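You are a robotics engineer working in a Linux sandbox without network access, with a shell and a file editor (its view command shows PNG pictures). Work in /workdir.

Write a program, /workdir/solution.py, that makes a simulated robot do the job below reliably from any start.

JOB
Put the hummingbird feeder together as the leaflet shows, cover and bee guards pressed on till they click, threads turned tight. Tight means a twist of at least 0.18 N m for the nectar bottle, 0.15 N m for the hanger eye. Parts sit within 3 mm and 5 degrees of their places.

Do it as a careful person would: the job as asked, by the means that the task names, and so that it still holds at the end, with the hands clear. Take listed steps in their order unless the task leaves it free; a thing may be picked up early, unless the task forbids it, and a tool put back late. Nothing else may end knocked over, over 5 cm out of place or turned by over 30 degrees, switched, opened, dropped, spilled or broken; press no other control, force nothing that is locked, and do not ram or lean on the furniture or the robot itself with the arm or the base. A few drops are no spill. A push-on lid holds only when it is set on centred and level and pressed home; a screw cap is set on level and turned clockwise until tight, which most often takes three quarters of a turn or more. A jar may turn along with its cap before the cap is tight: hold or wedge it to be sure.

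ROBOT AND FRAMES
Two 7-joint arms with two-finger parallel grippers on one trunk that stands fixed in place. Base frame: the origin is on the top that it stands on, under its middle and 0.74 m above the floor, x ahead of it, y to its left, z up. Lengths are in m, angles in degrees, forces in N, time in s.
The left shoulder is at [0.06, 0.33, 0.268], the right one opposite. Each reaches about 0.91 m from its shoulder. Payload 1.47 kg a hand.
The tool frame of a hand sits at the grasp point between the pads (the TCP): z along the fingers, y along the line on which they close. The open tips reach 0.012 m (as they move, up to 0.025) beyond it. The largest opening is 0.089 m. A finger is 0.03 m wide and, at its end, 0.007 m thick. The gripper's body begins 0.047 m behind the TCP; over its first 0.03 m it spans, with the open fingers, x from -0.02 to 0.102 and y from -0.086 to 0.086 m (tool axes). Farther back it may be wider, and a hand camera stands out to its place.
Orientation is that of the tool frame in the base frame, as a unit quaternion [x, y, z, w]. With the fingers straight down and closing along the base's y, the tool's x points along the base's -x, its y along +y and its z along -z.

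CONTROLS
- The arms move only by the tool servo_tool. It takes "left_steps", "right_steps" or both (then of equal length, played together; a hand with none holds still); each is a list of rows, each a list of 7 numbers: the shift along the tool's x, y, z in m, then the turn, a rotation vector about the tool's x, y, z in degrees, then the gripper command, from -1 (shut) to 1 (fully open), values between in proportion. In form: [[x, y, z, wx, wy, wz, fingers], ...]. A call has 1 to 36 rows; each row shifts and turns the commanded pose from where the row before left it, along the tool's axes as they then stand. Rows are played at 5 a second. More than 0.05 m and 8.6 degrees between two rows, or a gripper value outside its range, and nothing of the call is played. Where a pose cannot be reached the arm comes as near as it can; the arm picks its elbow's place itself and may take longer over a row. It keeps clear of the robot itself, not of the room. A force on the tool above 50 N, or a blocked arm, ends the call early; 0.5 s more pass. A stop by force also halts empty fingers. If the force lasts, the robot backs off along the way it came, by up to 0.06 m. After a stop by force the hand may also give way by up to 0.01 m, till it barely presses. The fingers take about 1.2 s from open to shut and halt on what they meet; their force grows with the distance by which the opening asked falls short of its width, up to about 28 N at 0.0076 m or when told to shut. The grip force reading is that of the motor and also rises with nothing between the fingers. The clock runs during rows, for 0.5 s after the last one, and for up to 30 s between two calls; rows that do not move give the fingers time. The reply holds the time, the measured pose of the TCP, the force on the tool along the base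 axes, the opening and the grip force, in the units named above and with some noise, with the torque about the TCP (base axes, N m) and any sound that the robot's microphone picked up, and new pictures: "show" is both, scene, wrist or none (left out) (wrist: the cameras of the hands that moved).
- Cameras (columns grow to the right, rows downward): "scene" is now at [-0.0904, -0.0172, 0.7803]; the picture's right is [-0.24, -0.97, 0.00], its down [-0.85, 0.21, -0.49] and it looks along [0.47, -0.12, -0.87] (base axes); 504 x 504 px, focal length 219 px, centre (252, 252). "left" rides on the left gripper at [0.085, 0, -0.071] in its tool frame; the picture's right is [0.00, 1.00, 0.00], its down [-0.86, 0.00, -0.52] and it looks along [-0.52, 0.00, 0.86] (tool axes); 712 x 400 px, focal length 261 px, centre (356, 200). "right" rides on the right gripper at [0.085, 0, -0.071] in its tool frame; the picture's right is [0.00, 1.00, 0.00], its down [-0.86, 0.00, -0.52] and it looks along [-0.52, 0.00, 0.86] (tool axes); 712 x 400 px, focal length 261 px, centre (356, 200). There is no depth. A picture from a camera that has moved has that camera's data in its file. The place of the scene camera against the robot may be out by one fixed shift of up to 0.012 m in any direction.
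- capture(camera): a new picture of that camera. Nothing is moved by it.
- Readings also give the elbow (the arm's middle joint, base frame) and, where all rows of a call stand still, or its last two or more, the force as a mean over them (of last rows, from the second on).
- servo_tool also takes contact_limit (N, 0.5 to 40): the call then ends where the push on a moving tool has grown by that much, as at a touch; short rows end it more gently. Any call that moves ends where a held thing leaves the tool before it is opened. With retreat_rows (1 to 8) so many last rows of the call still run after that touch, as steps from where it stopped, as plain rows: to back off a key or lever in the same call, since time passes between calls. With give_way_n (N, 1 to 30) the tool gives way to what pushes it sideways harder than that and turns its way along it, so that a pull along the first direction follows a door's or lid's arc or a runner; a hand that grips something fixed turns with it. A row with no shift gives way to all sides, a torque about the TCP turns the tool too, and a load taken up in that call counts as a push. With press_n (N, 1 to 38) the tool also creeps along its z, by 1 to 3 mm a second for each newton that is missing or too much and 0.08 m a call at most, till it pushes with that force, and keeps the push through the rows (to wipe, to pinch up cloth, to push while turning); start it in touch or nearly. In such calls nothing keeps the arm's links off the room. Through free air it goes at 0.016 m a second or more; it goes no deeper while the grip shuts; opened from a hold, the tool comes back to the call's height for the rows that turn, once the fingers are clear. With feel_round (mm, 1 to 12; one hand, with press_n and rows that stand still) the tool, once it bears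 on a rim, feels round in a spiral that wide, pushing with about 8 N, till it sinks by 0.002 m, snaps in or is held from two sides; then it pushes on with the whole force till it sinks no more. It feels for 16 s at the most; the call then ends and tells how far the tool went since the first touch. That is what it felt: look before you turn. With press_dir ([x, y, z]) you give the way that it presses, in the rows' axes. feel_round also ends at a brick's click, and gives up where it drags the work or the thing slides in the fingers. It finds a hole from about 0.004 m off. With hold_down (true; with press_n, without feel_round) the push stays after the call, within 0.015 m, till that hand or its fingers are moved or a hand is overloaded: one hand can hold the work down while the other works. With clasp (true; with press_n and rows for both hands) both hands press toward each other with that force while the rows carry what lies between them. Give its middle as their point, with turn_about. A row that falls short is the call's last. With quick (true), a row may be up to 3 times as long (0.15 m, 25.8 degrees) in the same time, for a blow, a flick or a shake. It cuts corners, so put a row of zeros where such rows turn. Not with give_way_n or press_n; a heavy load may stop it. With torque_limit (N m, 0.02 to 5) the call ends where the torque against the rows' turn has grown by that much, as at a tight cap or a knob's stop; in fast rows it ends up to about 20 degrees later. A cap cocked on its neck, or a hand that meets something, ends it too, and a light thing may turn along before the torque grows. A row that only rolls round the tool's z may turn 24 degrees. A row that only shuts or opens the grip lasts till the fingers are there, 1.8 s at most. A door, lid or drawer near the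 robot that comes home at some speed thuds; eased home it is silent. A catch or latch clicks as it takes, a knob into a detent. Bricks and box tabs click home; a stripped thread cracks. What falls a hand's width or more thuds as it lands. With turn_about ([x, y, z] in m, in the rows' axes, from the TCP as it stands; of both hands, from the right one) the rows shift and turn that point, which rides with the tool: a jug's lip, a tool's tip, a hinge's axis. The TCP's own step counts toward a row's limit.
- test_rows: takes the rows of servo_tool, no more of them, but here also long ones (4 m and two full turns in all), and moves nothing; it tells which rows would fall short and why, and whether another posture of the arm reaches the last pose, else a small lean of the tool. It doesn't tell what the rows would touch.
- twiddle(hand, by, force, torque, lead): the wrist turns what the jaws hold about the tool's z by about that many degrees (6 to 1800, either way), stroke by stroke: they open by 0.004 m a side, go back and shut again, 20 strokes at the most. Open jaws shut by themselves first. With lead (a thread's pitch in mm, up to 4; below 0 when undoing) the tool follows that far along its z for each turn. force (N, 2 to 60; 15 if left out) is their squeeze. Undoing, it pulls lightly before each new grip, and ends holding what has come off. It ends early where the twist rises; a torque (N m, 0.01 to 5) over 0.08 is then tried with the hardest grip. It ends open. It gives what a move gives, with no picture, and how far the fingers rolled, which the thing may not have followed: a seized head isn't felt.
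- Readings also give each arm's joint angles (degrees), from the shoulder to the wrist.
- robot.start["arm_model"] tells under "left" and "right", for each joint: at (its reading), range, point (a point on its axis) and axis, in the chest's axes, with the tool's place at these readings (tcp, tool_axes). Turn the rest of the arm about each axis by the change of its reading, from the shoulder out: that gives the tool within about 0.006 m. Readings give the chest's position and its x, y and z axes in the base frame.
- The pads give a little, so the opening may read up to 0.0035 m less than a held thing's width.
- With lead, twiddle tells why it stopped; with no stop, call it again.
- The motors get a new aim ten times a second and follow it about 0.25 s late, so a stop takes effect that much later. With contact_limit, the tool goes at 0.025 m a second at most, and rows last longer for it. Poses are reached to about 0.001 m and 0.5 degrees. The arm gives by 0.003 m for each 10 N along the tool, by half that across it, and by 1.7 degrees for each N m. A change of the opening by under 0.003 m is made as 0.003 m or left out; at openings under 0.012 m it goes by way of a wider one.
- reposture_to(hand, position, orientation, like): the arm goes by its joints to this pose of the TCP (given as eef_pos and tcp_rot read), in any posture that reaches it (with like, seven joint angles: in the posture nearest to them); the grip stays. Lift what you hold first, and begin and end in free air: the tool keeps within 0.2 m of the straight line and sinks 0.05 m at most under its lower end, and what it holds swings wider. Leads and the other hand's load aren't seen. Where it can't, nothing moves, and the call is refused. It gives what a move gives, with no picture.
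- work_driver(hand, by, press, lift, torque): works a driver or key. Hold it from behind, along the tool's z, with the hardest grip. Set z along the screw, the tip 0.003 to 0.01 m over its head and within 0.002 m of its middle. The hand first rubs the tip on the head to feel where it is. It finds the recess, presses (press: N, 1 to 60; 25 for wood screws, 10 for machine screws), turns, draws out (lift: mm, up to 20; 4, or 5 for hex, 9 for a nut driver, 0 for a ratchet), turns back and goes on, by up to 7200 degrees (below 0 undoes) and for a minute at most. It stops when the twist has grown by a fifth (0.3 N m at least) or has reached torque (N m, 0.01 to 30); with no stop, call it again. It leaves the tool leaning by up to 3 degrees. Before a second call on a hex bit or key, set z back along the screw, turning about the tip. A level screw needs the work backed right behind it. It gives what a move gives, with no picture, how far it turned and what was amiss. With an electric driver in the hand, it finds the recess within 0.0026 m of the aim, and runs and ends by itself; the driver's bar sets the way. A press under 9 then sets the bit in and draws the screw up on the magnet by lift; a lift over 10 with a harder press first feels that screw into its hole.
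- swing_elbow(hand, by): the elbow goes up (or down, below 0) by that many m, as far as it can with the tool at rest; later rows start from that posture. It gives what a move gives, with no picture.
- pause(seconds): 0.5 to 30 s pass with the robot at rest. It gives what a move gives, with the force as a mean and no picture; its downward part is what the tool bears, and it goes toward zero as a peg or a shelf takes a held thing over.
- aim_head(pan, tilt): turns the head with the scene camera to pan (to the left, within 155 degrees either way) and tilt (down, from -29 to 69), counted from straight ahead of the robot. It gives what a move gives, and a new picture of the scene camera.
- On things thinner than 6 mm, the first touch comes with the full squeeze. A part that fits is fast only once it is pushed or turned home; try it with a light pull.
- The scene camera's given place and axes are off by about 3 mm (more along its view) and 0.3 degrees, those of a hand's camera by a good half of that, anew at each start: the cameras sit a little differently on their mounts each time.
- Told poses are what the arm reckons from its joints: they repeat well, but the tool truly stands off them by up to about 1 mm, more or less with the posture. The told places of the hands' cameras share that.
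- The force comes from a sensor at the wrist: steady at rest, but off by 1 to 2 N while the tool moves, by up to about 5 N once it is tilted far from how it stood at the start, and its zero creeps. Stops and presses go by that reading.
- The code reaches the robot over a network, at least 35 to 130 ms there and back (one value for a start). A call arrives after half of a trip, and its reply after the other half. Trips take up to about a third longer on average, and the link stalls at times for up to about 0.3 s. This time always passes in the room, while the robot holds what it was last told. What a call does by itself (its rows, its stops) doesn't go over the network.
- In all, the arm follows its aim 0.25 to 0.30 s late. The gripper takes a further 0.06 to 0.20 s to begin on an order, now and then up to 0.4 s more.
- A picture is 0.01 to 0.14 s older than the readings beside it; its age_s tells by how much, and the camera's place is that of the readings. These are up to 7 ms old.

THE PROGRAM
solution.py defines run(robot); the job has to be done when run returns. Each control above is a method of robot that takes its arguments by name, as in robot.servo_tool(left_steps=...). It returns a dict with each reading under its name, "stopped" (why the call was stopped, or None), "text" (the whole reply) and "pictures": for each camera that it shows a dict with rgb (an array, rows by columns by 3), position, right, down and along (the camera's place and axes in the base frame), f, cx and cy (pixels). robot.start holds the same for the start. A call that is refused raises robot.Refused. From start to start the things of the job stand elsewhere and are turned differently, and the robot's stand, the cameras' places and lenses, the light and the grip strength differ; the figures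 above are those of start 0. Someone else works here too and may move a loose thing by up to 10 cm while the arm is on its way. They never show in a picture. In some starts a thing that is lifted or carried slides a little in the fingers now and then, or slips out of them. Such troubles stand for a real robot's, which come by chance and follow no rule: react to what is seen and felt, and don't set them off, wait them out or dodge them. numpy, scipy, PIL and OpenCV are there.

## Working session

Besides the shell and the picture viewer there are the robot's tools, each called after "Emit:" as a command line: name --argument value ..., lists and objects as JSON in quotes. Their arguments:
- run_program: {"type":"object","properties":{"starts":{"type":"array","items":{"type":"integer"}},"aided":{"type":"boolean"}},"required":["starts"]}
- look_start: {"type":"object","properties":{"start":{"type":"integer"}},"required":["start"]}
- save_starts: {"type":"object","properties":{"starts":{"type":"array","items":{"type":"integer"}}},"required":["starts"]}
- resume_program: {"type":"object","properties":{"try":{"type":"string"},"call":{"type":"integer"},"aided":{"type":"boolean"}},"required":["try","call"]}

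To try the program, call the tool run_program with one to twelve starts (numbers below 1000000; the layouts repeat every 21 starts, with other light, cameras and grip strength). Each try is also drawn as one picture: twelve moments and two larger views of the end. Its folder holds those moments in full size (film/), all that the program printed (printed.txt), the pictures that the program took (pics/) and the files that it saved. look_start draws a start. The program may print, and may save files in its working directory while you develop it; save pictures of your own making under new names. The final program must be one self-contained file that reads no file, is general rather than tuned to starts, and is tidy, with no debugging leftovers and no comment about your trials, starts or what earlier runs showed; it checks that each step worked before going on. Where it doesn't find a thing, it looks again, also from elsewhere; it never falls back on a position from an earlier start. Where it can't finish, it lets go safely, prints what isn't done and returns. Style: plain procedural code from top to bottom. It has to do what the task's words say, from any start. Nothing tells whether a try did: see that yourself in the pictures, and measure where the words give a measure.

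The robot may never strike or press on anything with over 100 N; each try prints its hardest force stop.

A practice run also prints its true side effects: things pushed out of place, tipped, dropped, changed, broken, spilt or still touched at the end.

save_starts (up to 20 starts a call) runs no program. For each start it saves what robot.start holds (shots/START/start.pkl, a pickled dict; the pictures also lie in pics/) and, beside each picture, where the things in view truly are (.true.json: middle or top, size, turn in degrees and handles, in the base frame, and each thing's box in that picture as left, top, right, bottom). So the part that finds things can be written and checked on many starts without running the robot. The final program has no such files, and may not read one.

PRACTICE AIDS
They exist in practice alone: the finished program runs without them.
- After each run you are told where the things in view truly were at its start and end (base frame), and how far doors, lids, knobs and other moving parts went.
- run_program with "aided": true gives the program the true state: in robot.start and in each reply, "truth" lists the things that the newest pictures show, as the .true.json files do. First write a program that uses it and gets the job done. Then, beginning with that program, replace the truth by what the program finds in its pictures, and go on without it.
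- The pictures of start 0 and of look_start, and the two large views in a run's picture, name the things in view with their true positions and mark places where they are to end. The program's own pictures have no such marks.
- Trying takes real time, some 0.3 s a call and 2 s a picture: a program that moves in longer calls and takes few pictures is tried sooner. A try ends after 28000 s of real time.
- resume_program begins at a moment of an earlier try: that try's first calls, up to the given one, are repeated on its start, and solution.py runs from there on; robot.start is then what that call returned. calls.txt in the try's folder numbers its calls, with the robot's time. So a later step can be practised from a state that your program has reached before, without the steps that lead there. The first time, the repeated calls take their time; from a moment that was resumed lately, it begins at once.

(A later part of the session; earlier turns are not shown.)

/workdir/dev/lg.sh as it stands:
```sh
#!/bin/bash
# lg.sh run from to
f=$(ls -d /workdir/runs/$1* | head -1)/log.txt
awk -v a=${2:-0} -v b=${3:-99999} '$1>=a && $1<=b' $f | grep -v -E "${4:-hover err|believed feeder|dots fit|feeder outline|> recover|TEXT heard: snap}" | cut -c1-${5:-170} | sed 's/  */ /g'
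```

Emit:
resume_program --try "024_start5" --call 315 --aided true

```text
start 5: the program ran to its end; ended at 1773 s after 1076 calls; force stops 0; side effects: none; picture: runs/026_start5/film.png
truly, at the start (base frame, m): feeder basin middle [0.56, -0.054, 0.017], turned -71.0 degrees; perch ring middle [0.508, -0.335, 0.006], turned 142.0 degrees; feeder flower middle [0.802, -0.264, 0.004], turned -55.0 degrees; feeder flower middle [0.787, -0.344, 0.004], turned -92.0 degrees; feeder flower middle [0.688, -0.388, 0.004], turned 16.0 degrees; feeder flower middle [0.584, -0.215, 0.004], turned 49.0 degrees; feeder flower middle [0.681, -0.203, 0.004], turned 102.0 degrees; ant moat middle [0.783, -0.488, 0.007], turned 17.0 degrees; feeder cover middle [0.3, 0.027, 0.018], turned 140.0 degrees; bee guard middle [0.467, 0.084, 0.007], turned -89.0 degrees; bee guard middle [0.403, 0.063, 0.007], turned 138.0 degrees; bee guard middle [0.306, 0.233, 0.007], turned 16.0 degrees; bee guard middle [0.208, 0.221, 0.007], turned -135.0 degrees; nectar bottle middle [0.373, -0.139, 0.026], turned 49.0 degrees; hanger eye middle [0.232, -0.153, 0.011], turned 93.0 degrees; leaflet middle [0.295, -0.525, 0.133], turned 148.0 degrees
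truly, at the end (base frame, m): feeder basin middle [0.559, -0.053, 0.017], turned -69.0 degrees; perch ring middle [0.559, -0.053, 0.014], turned 177.0 degrees; feeder flower middle [0.556, -0.099, 0.042], turned -82.0 degrees; feeder flower middle [0.533, -0.015, 0.042], turned -141.0 degrees; feeder flower middle [0.601, -0.069, 0.042], turned 62.0 degrees; feeder flower middle [0.587, -0.017, 0.042], turned 79.0 degrees; feeder flower middle [0.514, -0.065, 0.042], turned 6.0 degrees; ant moat middle [0.714, -0.467, 0.007], turned 16.0 degrees; feeder cover middle [0.559, -0.053, 0.041], turned 177.0 degrees; bee guard middle [0.602, -0.069, 0.053], turned 85.0 degrees; bee guard middle [0.37, 0.063, 0.007], turned -25.0 degrees; bee guard middle [0.373, 0.046, 0.007], turned 64.0 degrees; bee guard middle [0.557, -0.099, 0.053], turned -175.0 degrees; bee guard middle [0.534, -0.014, 0.053], turned 80.0 degrees; nectar bottle middle [0.373, -0.139, 0.026], turned 49.0 degrees; hanger eye middle [0.232, -0.153, 0.011], turned 93.0 degrees
Setback: the flower is not where it was.
Setback: the flower is not where it was.
Setback: the flower is not where it was.
Setback: the guard lies otherwise than it seemed.
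Setback: the guard lies otherwise than it seemed.
Setback: the guard lies otherwise than it seemed.
Setback: the guard needs another grip.
Setback: the guard needs another grip.
Setback: the guard lies otherwise than it seemed.
Setback: the guard is not where it was.
Setback: the guard is nowhere to be seen.
Setback: the guard is not where it was.
Setback: the guard is not where it was.
Setback: the guard is nowhere to be seen.
Setback: the guard is nowhere to be seen.
Setback: the guard is not where it was.
Setback: the guard is not where it was.
Setback: the guard is nowhere to be seen.
Not done: guard, guard, bottle, moat, eye
t 1772.5 calls 1076 pics 301 cpu 120
```

```bash
cd /workdir; X='hover err|believed|dots fit|feeder outline|> recover|TEXT heard: snap|slide|shows|home at|touch at|pressed to|tighten|stroke|click|follow|REFUSED|> shift|put_on'; dev/lg.sh 025_start3 0 2150 "$X" 135 | grep -v -E "(pick_up|examine|gripped|mount) (flower|cover)" | cut -d' ' -f1,2,4- | sed 's/^ //' | awk 'NR>3' | head -95
```

```text
455.1 p14 gripped basin w 6.3 tcp [202.6,-518.2,39.7] F 27.5
458.1 p15 > set_down (left right) True
472.4 p16 > pick_up ring [0.29,-0.13] right lean 0 cost 0.367 [40.7,-27.8,-0.3,154.8,-0.2,52.9,94.5]
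477.2 p16 NEW basin [625.,-500.,17.] tilt 0
477.2 p17 examine ring (([290.9,-127.1] 1 0.581) ([290.9,-127.1] 1 0.581))
482.9 p17 gripped ring w 7.3 tcp [360.8,-72.5,27.5] F 28.0
605.0 p27 SETBACK the grip on the flower is 0 mm wide
609.2 p27 NEW flower [77.,-103.,4.] tilt 180
683.6 p33 NEW flower [587.,-480.,42.] tilt 180
696.4 p34 TEXT right hand out of reach, approached as far as the arm can: row 6 (row 6: the arm would meet the robot's body; shor
698.3 p34 SETBACK the right arm did not get through
706.0 p35 TEXT right hand out of reach, approached as far as the arm can: row 2 (row 2: the arm would meet the robot's body; shor
707.1 p35 SETBACK the right arm did not get through
709.8 p36 TEXT right hand out of reach, approached as far as the arm can: row 1 (row 1: the arm would meet the robot's body; shor
711.1 p36 SETBACK the right arm did not get through
716.0 p37 TEXT right hand out of reach, approached as far as the arm can: row 6 (row 6: the arm would meet the robot's body; shor
717.8 p37 SETBACK the right arm did not get through
733.4 p38 TEXT right hand out of reach, approached as far as the arm can: row 3 (row 3: the arm would meet the robot's body; shor
734.6 p38 SETBACK the right arm did not get through
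739.3 p40 TEXT right hand out of reach, approached as far as the arm can: row 1 (row 1: the arm would meet the robot's body; shor
740.7 p40 SETBACK the right arm did not get through
822.9 p46 NEW flower [672.,-500.,42.] tilt 180
822.9 p47 > mount guard ========= 
822.9 p47 > pick_up guard [0.5,-0.47] right lean 0 cost 0.352 [-21.,6.3,2.7,133.7,-0.5,40.,-18.]
827.7 p48 examine guard (([503.1,-467.7] 0.864 0.953) ([503.1,-467.7] 0.864 0.953))
833.6 p48 gripped guard w 16.1 tcp [503.5,-467.7,28.4] F 27.9
855.5 p50 > mount guard ========= 
855.5 p50 > pick_up guard [0.54,-0.39] right lean 0 cost 0.162 [-4.,10.,-3.,128.8,0.8,41.2,10.5]
860.1 p51 examine guard (([544.7,-395.6] 0.867 0.972) ([544.7,-395.6] 0.867 0.972))
860.1 p51 SETBACK the guard lies otherwise than it seemed
861.9 p52 > mount guard ========= 
861.9 p52 > pick_up guard [0.54,-0.4] right lean 66 cost 1.07 [27.,36.7,-1.4,104.8,-54.9,85.4,145.5]
868.8 p53 examine guard (([544.4,-395.5] 0.957 0.992) ([544.4,-395.5] 0.957 0.992))
874.7 p53 gripped guard w 15.7 tcp [544.3,-382.2,28.3] F 27.4
876.8 p53 > set_down (right) False
893.4 p54 > pick_up guard [0.47,-0.43] right lean 66 cost 1 [22.4,37.8,-1.4,102.7,-44.5,92.6,150.]
899.8 p54 NEW guard [474.,-425.,8.] tilt 90
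899.8 p55 examine guard (([471.6,-431.6] 1 0.978) ([471.5,-431.6] 1 0.978))
905.9 p55 gripped guard w 16.1 tcp [477.6,-412.5,26.3] F 27.9
908.0 p55 > set_down (right) True
926.3 p56 > pick_up guard [0.45,-0.43] right lean 0 cost 0.0921 [-10.4,-4.4,-1.8,146.6,-0.2,37.8,24.]
930.5 p56 NEW guard [451.,-425.,7.] tilt 0
930.5 p57 examine guard (([451.1,-424.8] 0.932 0.982) ([451.1,-424.8] 0.932 0.982))
936.1 p57 gripped guard w 16.1 tcp [451.2,-424.8,28.] F 27.8
958.3 p59 > mount guard ========= 
958.3 p59 > pick_up guard [0.51,-0.52] right lean 0 cost 0.516 [-24.4,10.,0.3,128.8,-0.1,41.2,-24.]
963.5 p60 examine guard (([509.1,-524.] 1 0.987) ([509.2,-524.] 1 0.987))
963.5 p60 SETBACK the guard lies otherwise than it seemed
966.0 p61 > mount guard ========= 
966.0 p61 > pick_up guard [0.51,-0.52] right lean 66 cost 1.98 [-60.2,65.6,22.6,57.3,24.1,108.4,-135.]
971.9 p62 examine guard (([509.4,-524.] 1 0.99) ([509.4,-524.] 1 0.993))
977.0 p62 SETBACK the fingers came down on something at the guard
981.2 p63 > mount guard ========= 
981.2 p63 > pick_up guard [0.33,-0.49] right lean 0 cost 0.0928 [-34.5,-19.,0.1,160.8,0.,38.2,-52.5]
986.7 p64 examine guard (([340.2,-494.9] 0.919 0.987) ([340.2,-494.9] 0.919 0.987))
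986.7 p64 SETBACK the guard lies otherwise than it seemed
989.0 p65 > mount guard ========= 
989.0 p65 > pick_up guard [0.34,-0.49] right lean 66 cost 1.09 [-60.4,64.7,46.2,70.3,-20.7,124.7,-154.5]
994.6 p66 examine guard (([330.6,-488.7] 1 0.972) ([330.6,-488.7] 1 0.972))
1001.0 c450 gripped guard w 16.1 tcp [347.9,-499.4,26.4] F 28.1
1003.2 c452 > set_down (right) False
1018.6 c460 > pick_up guard [0.48,-0.42] right lean 66 cost 0.99 [-47.4,39.,1.1,100.6,43.7,94.,-150.]
1023.7 c464 examine guard (([474.8,-429.5] 1 0.988) ([474.8,-429.5] 1 0.988))
1029.7 c467 gripped guard w 15.7 tcp [474.8,-433.4,26.1] F 28.2
1031.8 c469 > set_down (right) True
1031.8 c469 SETBACK no place to set the guard down
1031.8 c469 > set_down (right) False
1047.2 c477 > mount guard ========= 
1047.2 c477 > pick_up guard [0.48,-0.43] right lean 66 cost 1.19 [97.5,64.8,-71.8,133.9,-0.9,47.8,109.5]
1058.1 c484 examine guard (([475.8,-431.6] 1 0.998) ([475.8,-431.6] 1 0.998))
1064.0 c487 gripped guard w 16.1 tcp [474.1,-411.7,26.1] F 28.0
1066.2 c489 > set_down (right) True
1087.2 c504 > pick_up guard [0.45,-0.4] right lean 0 cost 0.618 [3.4,-2.6,-10.,144.6,-0.7,38.,72.]
1091.6 c508 NEW guard [450.,-401.,7.] tilt 0
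1091.6 c508 examine guard (([449.5,-401.5] 0.966 0.998) ([449.5,-401.5] 0.966 0.998))
1096.9 c511 gripped guard w 15.7 tcp [449.7,-401.5,28.2] F 28.4
1118.4 c528 > mount guard ========= 
1118.4 c528 > pick_up guard [0.61,-0.3] right lean 0 cost 0.0971 [4.8,19.8,-0.2,114.8,0.1,45.4,22.5]
1123.9 c532 examine guard (([601.1,-302.1] 1 0.988) ([601.1,-302.1] 1 0.988))
1123.9 c532 SETBACK the guard lies otherwise than it seemed
1126.4 c535 > mount guard ========= 
1126.4 c535 > pick_up guard [0.6,-0.3] right lean 15 cost 1.37 [-2.9,14.3,0.,125.6,22.,32.5,-69.]
1134.1 c539 examine guard (([601.2,-301.6] 1 0.989) ([601.2,-301.6] 1 0.989))
1140.7 c542 gripped guard w 15.7 tcp [606.2,-296.2,30.2] F 27.7
1142.8 c544 > set_down (right) False
1159.1 c552 > pick_up guard [0.47,-0.43] right lean 68 cost 0.876 [17.2,56.3,-5.6,70.8,-31.4,111.4,148.5]
1168.0 c557 examine guard (([469.3,-430.4] 1 0.976) ([469.,-430.1] 1 0.973))
1174.1 c560 gripped guard w 16.1 tcp [481.5,-414.7,25.8] F 27.9
1176.2 c562 > set_down (right) True
1192.7 c573 > pick_up guard [0.45,-0.43] right lean 0 cost 0.128 [-5.9,-3.2,-5.,145.3,-0.5,37.9,49.5]
1196.6 c577 examine guard (([448.9,-424.] 0.932 0.988) ([448.9,-424.] 0.932 0.988))
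1202.4 c580 gripped guard w 16.1 tcp [449.1,-423.8,28.3] F 27.8
1224.3 c597 > mount guard ========= 
1224.3 c597 > pick_up guard [0.51,-0.52] right lean 0 cost 0.56 [-23.2,10.,-0.6,128.7,0.2,41.2,-24.]
1228.8 c601 examine guard (([509.2,-524.1] 1 0.983) ([509.2,-524.1] 1 0.983))
```

```bash
cd /workdir; ls; wc -l src/*.py
```

```text
__pycache__
dev
pics
runs
shots
solution.py
src
start0
tmp
    91 src/00_head.py
   143 src/10_arm.py
    59 src/20_parts.py
   122 src/30_view.py
    76 src/35_room.py
   191 src/40_find.py
   290 src/45_measure.py
   255 src/50_space.py
   264 src/55_grips.py
   264 src/60_move.py
   453 src/70_work.py
  2208 total
```

```bash
cd /workdir; cat src/70_work.py
```

```text
# ---------------------------------------------------------------- picking up and setting down

def replace(thing, T):
    """Puts a measured pose in the list of things."""
    exact = SimpleNamespace(kind=thing.kind, pose=T, trust=EXACT, misses=thing.misses)
    forget(thing)
    enter(exact)
    return exact


def examine(view, thing):
    """A thing as a close picture shows it, at its place or near there."""
    kind, middle = thing.kind, middle_of(thing.kind, thing.pose)
    near = sorted((flat_distance(middle_of(kind, new.pose), middle), k) for k, new in enumerate(view.sightings)
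                  if new.kind == kind)
    starts = [thing.pose] + [view.sightings[k].pose for apart, k in near[:1] if apart < 0.13]
    fits = [measure(view, kind, T, 0.006) for T in starts]
    S.log('examine', kind, [(T[:2, 3] / MM, fit, shows(view, kind, T)) for T, fit in fits])  # dev
    T, fit = max(fits, key=lambda found: found[1] * (shows(view, kind, found[0]) > 0.3))
    if fit > 0.25 and shows(view, kind, T) > 0.3:
        return replace(thing, T)
    thing.misses += 1
    if thing.misses > 1 or not near or near[0][0] > 0.03:
        forget(thing)
    raise Setback(f'the {kind} is not where it was')


def look_closer(thing):
    """Measures a thing that has only been seen from afar; gives whether that was done."""
    if thing.trust < EXACT:
        target, plans = middle_of(thing.kind, thing.pose), []
        for hand, yaw, lean, distance in product(HANDS, np.arange(0, 360, 30), (0, 30, 60), (0.22, 0.34)):
            stop = look_pose(tool_axes(yaw * DEG, lean * DEG), target, distance, 0.15)
            plans.append(plan_visit(hand, [stop], hand_shape(WIDE_OPEN)))
            if plans[-1]:
                plans[-1].cost += lean / 30 + 5 * distance
        for plan in sorted(filter(None, plans), key=preference)[:1]:
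            set_fingers(plan.hand, WIDE_OPEN)
            travel(plan.hand, plan.postures)
            return examine(look(plan.hand), thing) is not None
        forget(thing)
        return True
    return False


def pick_up(thing, plan):
    hand, kind, grip = plan.hand, thing.kind, plan.stops[2]
    set_fingers(hand, WIDE_OPEN)
    travel(hand, plan.postures)
    for looks_left in (3, 2, 1, 0):
        before, thing = thing, examine(look(hand), thing)
        if stance(thing.pose) != stance(before.pose):
            raise Setback(f'the {kind} lies otherwise than it seemed')
        expected = shifted(grip, middle_of(kind, thing.pose) - middle_of(kind, before.pose))
        grips = sorted((option.tool for option in grip_options(kind, thing.pose, [plan.lean])),
                       key=lambda T: np.abs((T - expected) * [1, 1, 1, 5]).sum())
        here = next(filter(None, (plan_pick(hand, thing, T, joints(hand)) for T in grips[:3])), None)
        if here is None:
            raise Setback(f'the {kind} needs another grip')
        if not make_room(hand, here.postures):
            raise Blocked(f'no room for the {hand} arm')
        _, looking, over, grip, lifted = here.stops
        if is_at(hand, looking, 0.012, 20 * DEG) or not looks_left:
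            break
        go(hand, looking)
    load = load_for(hand, thing, grip)
    thing.misses += 1
    go(hand, over, width=load.opened, rest=1)
    blocked = move(hand, grip, step=0.004, contact_limit=5)
    if blocked and tool(hand)[2, 3] > grip[2, 3] + 0.002:
        thing.trust = 0
        raise Setback(f'the fingers came down on something at the {kind}')
    set_fingers(hand, 0)
    S.check('gripped', thing)  # dev
    if abs(opening(hand) - load.width) > min(0.0035, 0.5 * load.width):
        missed, thing.trust = opening(hand), 0
        set_fingers(hand, load.opened)
        raise Setback(f'the grip on the {kind} is {missed / MM:.0f} mm wide')
    S.held = load_for(hand, thing, tool(hand))
    S.held.width = opening(hand)
    forget(thing)
    go(hand, shifted(S.aim[hand], 0.012 * UP), step=0.006)
    go(hand, lifted, step=0.025)
    if kind in ('ring', 'basin'):
        examine_load(look(hand))


def examine_load(view):
    """Notes how the held part sits in the fingers; one that has slid has to be gripped anew."""
    load = S.held
    S.check('load', load)  # dev
    if load.kind in ('ring', 'basin'):
        found, fit = measure_hanging(view, load)
        load.pose = found if fit > 0.3 else load.pose
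    elif load.kind in SLIDE_MARKS and has_slid(view, load):
        raise Setback(f'the {load.kind} slid in the fingers')


def release():
    load, S.held = S.held, None
    set_fingers(load.hand, load.opened)


def lower_and_release(end):
    """Lowers the held part until the table takes it, at about this pose of the tool, and lifts the hand away."""
    hand = S.held.hand
    if not move(hand, shifted(end, 0.004 * UP), step=0.002, contact_limit=3):
        move(hand, shifted(end, -0.012 * UP), step=0.001, contact_limit=3)
    release()
    move(hand, shifted(S.aim[hand], 0.12 * UP), step=0.025)


def set_down(takers, erect):
    """Sets the held part on a free place of the table."""
    load, hand = S.held, S.held.hand
    for _ in range(3):
        plan = plan_setting_down(load, takers, [], erect)
        if plan is None:
            break
        travel(hand, plan.postures)
        look(hand)
        if room_round(middle_of(load.kind, plan.place)[None], [])[0] > footprint(load.kind, erect):
            go(hand, shifted(plan.stops[1], 0.025 * UP), step=0.01, contact_limit=8)
            lower_and_release(plan.stops[1])
            enter(SimpleNamespace(kind=load.kind, pose=plan.place, trust=2000, misses=0))
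            S.feeder_yaw = yaw_of(plan.place[:3, 0]) if load.kind == 'basin' else S.feeder_yaw
            return
    raise Setback(f'no place to set the {load.kind} down')


def topple(flower):
    """Brushes a flower off its edge with the shut fingers; gives whether there was a way to."""
    middle, plans = middle_of('flower', flower.pose), []
    for hand, yaw in product(HANDS, S.random.uniform(0, 2 * np.pi, 8)):
        axes = tool_axes(yaw)
        start, end = (pose(middle + (0.007 + tip_reach(0)) * UP + way * axes[:, 1], axes) for way in (-0.04, 0.025))
        stops = [shifted(start, 0.07 * UP), start, end, shifted(end, 0.07 * UP), look_pose(axes, middle, 0.2)]
        plans.append(plan_visit(hand, stops, hand_shape(0), [flower]))
    for plan in sorted(filter(None, plans), key=preference)[:1]:
        forget(flower)
        travel(plan.hand, plan.postures)
        set_fingers(plan.hand, 0)
        for stop in plan.stops[1:]:
            go(plan.hand, stop, step=0.005, contact_limit=6)
        set_fingers(plan.hand, WIDE_OPEN)
        look(plan.hand)
    return any(plans)


def shift(thing, takers):
    """Stands a thing up or brings it to where one of the takers can grip it from above; gives whether it could."""
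    if thing.kind == 'flower' and not stance(thing.pose):
        return topple(thing)
    plan = plan_moving(thing, takers)
    if plan:
        pick_up(thing, plan)
        S.shifts += 1
        set_down(takers, plan.erect)
    return plan is not None


def clear_round(thing):
    """Takes away one of the loose parts that crowd a thing."""
    def apart(other):
        return flat_distance(middle_of(other.kind, other.pose), middle_of(thing.kind, thing.pose)) - RADIUS[other.kind]

    movable = [other for other in S.things if other is not thing and not (other.kind == 'basin' and S.mounted)]
    for other in sorted(movable, key=lambda other: apart(other) - HEIGHT[other.kind] * (stance(other.pose) > 0))[:3]:
        if apart(other) < 0.2 and shift(other, HANDS):
            return
    raise Setback(f'the {thing.kind} is out of reach')


def fetch(kind, ports):
    """Gets a part into a hand that can mount it, gripped from above."""
    for _ in range(7):
        feeder, thing = find('basin'), find(kind)
        takers = serving_costs(kind, feeder, ports, [thing])
        if not takers:
            clear_round(feeder)
            continue
        for plan in sorted(pick_plans(thing, takers, [0]), key=preference)[:10] if stance(thing.pose) > 0 else []:
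            if any(any(mounting_plans(plan.load, feeder, port, [thing])) for port in ports):
                pick_up(thing, plan)
                return
        if not shift(thing, takers):
            thing.misses += 1
            if find(kind) is thing and not look_closer(thing):
                clear_round(thing)
    raise Setback(f'the {kind} cannot be gripped from above')


# ---------------------------------------------------------------- mounting

FEEL_OFFSETS = np.vstack([np.zeros(3), circle(1, 0, 6)[[0, 3, 1, 4, 2, 5]], circle(1.9, 0, 10)])
FEEL_STEP = {'ring': 2.5, 'cover': 2, 'flower': 1.1, 'guard': 1.1, 'bottle': 1.3, 'moat': 1.1, 'eye': 1.5}
LAST_WAY = {'ring': 0.001, 'cover': 0.006, 'flower': 0, 'guard': 0.003, 'bottle': 0.009, 'moat': 0, 'eye': 0.004}
CLICK_FORCE = {'cover': (28, 37), 'guard': (20, 28)}


def turned_to_match(view, T):
    """Of the five ways in which the feeder may be turned, the one in which the picture shows the parts on its ports."""
    turns = [T @ upright([0, 0, 0], k * FIFTH) for k in range(5)]
    scores = [sum(shows(view, kind, turned @ place) for kind, place in S.mounted if kind in ('flower', 'guard'))
              for turned in turns]
    return turns[np.argmax(np.array(scores) + [0.45, 0, 0, 0, 0])]


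def examine_feeder(view, kind, port=None):
    """The feeder as a close picture shows it, or None."""
    feeder = find('basin')
    for T in [feeder.pose] + [new.pose for new in view.sightings if new.kind == 'basin']:
        T = measure_feeder(view, upright(T[:3, 3], S.feeder_yaw), kind, port)
        if T is not None:
            T = turned_to_match(view, T) if kind in ('flower', 'guard') else T
            S.feeder_yaw = yaw_of(T[:3, 0])
            for other in known('basin'):
                forget(other)
            S.check('feeder', T)  # dev
            return replace(feeder, T)
    feeder.misses, feeder.trust = feeder.misses + 1, 0
    return None


def free_ports(kind):
    if kind not in ('flower', 'guard'):
        return [0]
    taken = [round(yaw_of(T[:3, 3]) / FIFTH) % 5 for name, T in S.mounted if name == kind]
    return [port for port in range(5) if port not in taken]


def bring_to_feeder():
    """Carries the held part to the feeder and measures its place there; gives the feeder and the part's seat."""
    load, hand = S.held, S.held.hand
    for _ in range(4):
        before = find('basin')
        before.pose = upright(before.pose[:3, 3], S.feeder_yaw)
        plans = [plan for port in free_ports(load.kind) for plan in mounting_plans(load, before, port)]
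        if not plans:
            raise Setback(f'the {load.kind} cannot be mounted with this grip')
        plan = min(plans, key=preference)
        travel(hand, plan.postures)
        view = look(hand)
        examine_load(view)
        feeder = examine_feeder(view, load.kind, plan.port)
        if feeder is None:
            look('scene', yaw_of(before.pose[:3, 3]) / DEG * 0.8)
            continue
        if not S.mounted and S.setbacks < 3 and not workable(feeder):
            raise Setback('the basin stands in an awkward place')
        change = feeder.pose @ np.linalg.inv(before.pose)
        if flat_distance(feeder.pose[:3, 3], before.pose[:3, 3]) < 0.012 and abs(yaw_of(change[:3, 0])) < 8 * DEG:
            return feeder, change @ plan.seat
    raise Setback('the feeder cannot be made out')


def underside(hand):
    """The height of the held part's underside."""
    return (tool(hand) @ S.held.pose)[2, 3]


def insert(hand, kind, seat):
    """Lowers the held part over or into its mate, feeling round for the way in where it is stopped."""
    end, entry = seat @ np.linalg.inv(S.held.pose), ENTRY[kind] - SEAT[kind]
    over = shifted(end, (entry + 0.025) * UP)
    go(hand, raised(S.aim[hand], over[2, 3]))
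    go(hand, raised(over, S.aim[hand][2, 3] - 0.03), step=0.025)
    for offset in FEEL_OFFSETS * FEEL_STEP[kind] * MM:
        T = shifted(end, end[:3, :3] @ offset * [1, 1, 0])
        move(hand, shifted(T, (entry + 0.0025) * UP), step=0.004, rest=1, contact_limit=4)
        S.check('hover', seat)  # dev
        if move(hand, shifted(T, (entry - 0.006) * UP), step=0.0006, contact_limit=2.5):
            S.log('touch at', underside(hand) / MM)  # dev
            press(hand, 5, 5)
            S.log('pressed to', underside(hand) / MM)  # dev
        if underside(hand) < ENTRY[kind] - 0.0045:
            return
        press(hand, 1, 2)
        move(hand, shifted(S.aim[hand], 0.004 * UP), step=0.004)
    raise Setback(f'the {kind} does not go on')


def lower_home(hand, kind):
    """Lets a part that has gone in slide down as far as it goes lightly; gives whether that is where it should."""
    left = underside(hand) - SEAT[kind]
    if not move(hand, shifted(S.aim[hand], -(left + 0.002) * UP), step=0.001, contact_limit=3) or left > 0.002:
        press(hand, 4, 4)
    if underside(hand) > SEAT[kind] + LAST_WAY[kind] + 0.003:
        press(hand, 12, 5)
    S.log('home at', underside(hand) / MM)  # dev
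    return -0.006 < underside(hand) - SEAT[kind] < LAST_WAY[kind] + 0.003


def click_home(hand, kind, clicks):
    for force in CLICK_FORCE[kind]:
        if S.clicks == clicks:
            press(hand, force, 7)
            S.log('click?', force, S.clicks - clicks, underside(hand) / MM, S.reading[hand + '_wrist_force'])  # dev
    return S.clicks > clicks


def twist(hand):
    return S.reading[hand + '_ft_torque'][2]


def roll(hand, angle, **options):
    return move(hand, S.aim[hand] @ upright([0, 0, 0], angle * DEG), **options)


def tighten(hand, kind, idle):
    """Turns on by small steps under a firm push; gives whether the twist has come well above the one asked for."""
    reached = 0
    for force in (25,) * 7 + (36,) * 5:
        roll(hand, 3, rest=3, press_n=force)
        reached = max(reached, twist(hand) - idle)
        S.log('tighten', force, twist(hand) - idle, underside(hand) / MM)  # dev
        if reached > 1.5 * TIGHT[kind]:
            break
    return reached > 1.15 * TIGHT[kind]


def screw_tight(hand, kind, idle):
    """Turns the held part down its thread in half turns, pressing so that the feeder does not turn along."""
    load, start = S.held, tool(hand)
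    for stroke in range(14):
        stopped = any(roll(hand, 90, turn=12 * DEG, press_n=8, torque_limit=0.08) for _ in range(2))
        S.log('stroke', stopped, underside(hand) / MM, twist(hand) - idle, joints(hand) / DEG)  # dev
        cocked = stopped and stroke == 0
        if stopped and not cocked and tighten(hand, kind, idle):
            return True
        press(hand, 1, 2)
        if not cocked:
            release()
        turned = wrapped(yaw_of(start[:3, :3].T @ S.aim[hand][:3, 0]) / DEG - 90, 360) + 90
        for _ in range(2):
            roll(hand, -turned / 2, turn=22 * DEG)
        move(hand, pose(S.aim[hand][:3, 3], start[:3, :3]))
        if cocked:
            raise Setback(f'the {kind} is cocked on its thread')
        set_fingers(hand, 0)
        S.held = load
        check_hold(hand)
    return False


def put_on():
    """Mounts the held part, lets go of it and checks in a picture that it is in its place."""
    hand, kind = S.held.hand, S.held.kind
    feeder, seat = bring_to_feeder()
    clicks, idle = S.clicks, twist(hand)
    insert(hand, kind, seat)
    home = lower_home(hand, kind) or S.clicks > clicks
    if home and kind in CLICK_FORCE:
        home = click_home(hand, kind, clicks)
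    if home and kind in TIGHT and not screw_tight(hand, kind, idle):
        S.faults.append(f'tightening the {kind}')
    press(hand, 1, 4)
    if not home:
        if kind in TIGHT:
            roll(hand, -40)
        move(hand, shifted(S.aim[hand], 0.05 * UP), step=0.005)
        raise Setback(f'the {kind} did not go home')
    release()
    move(hand, shifted(S.aim[hand], 0.06 * UP), step=0.02)
    S.mounted.append((kind, np.linalg.inv(feeder.pose) @ seat))
    S.check('mounted', kind)  # dev
    if kind == 'ring':
        S.feeder_yaw = yaw_of(seat[:3, 0])
    shown = shows(look(hand), kind, seat)
    S.log('shows', kind, shown)  # dev
    if shown < (0.2 if kind == 'ring' else 0.5):
        S.mounted.pop()
        raise Setback(f'the {kind} is not in its place')


# ---------------------------------------------------------------- the job

ORDER = ['ring', 'cover'] + ['flower'] * 5 + ['guard'] * 5 + ['bottle', 'moat', 'eye']


def recover():
    """After a setback: lifts the hands clear, puts down what is held and looks at what is under the hand."""
    for hand in HANDS:
        rise_clear(hand)
    if S.held is not None:
        set_down([S.held.hand], S.held.pose[2, 2] < -0.2)
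    else:
        set_fingers(S.last_hand, WIDE_OPEN)
        look(S.last_hand)


def persist(step, tries):
    """Does a step, beginning it again after each setback; gives whether it was done."""
    S.setbacks, S.shifts, S.dead_ends = 0, 0, []
    while S.setbacks < tries:
        try:
            if S.setbacks:
                recover()
            step()
            return True
        except (Setback, S.robot.Refused) as trouble:
            print(f'Setback: {trouble}.')
            S.setbacks += 1
            if isinstance(trouble, Blocked):
                S.dead_ends.append(S.goal)
    return False


def place_basin():
    """Brings the basin to where every step can be done on it, unless it stands there already."""
    basin = find('basin')
    if not workable(basin):
        shift(basin, HANDS)


def mount(kind):
    S.site = find('basin').pose[:3, 3]
    if not S.mounted:
        place_basin()
    fetch(kind, free_ports(kind))
    put_on()


def let_go():
    """Leaves both hands empty and well clear of the work."""
    if S.held is not None:
        persist(recover, 3)
    if S.held is not None:
        hand = S.held.hand
        lowest = carried(tool(hand) @ S.held.pose, np.vstack(SOLIDS[S.held.kind]))[:, 2].min()
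        persist(lambda: lower_and_release(shifted(tool(hand), -lowest * UP)), 1)
    for hand in HANDS:
        rise_clear(hand, 0.05)


def run(robot):
    vars(S).update(
        robot=robot, reading=robot.start, random=np.random.default_rng(0), clicks=0, shifts=0, setbacks=0,
        things=[], mounted=[], faults=[], dead_ends=[], falls={}, held=None, site=np.zeros(3), feeder_yaw=0.0, leaflet=None,
        last_hand='right', goal=('right', np.zeros(7)), fingers=dict.fromkeys(HANDS, 1.0), upright={hand: upright_postures(hand) for hand in HANDS},
        table=np.array([[1, 0, 0.3], [0, 1, 0.25], [-1, 0, 0.15], [0, -1, 0.25]]),
        table_colour=dict.fromkeys(CAMERAS, np.full(3, 120.)),
        mount=dict.fromkeys(HANDS, CAMERA_MOUNT), mountings={hand: [] for hand in HANDS})
    S.aim = {hand: tool(hand) for hand in HANDS}
    survey()
    for kind in ORDER:
        if not persist(lambda: mount(kind), 15):
            break
    let_go()
    left_over = S.faults + ORDER[len(S.mounted):]
    print('Not done: ' + ', '.join(left_over) if left_over else 'The feeder is assembled.')
```

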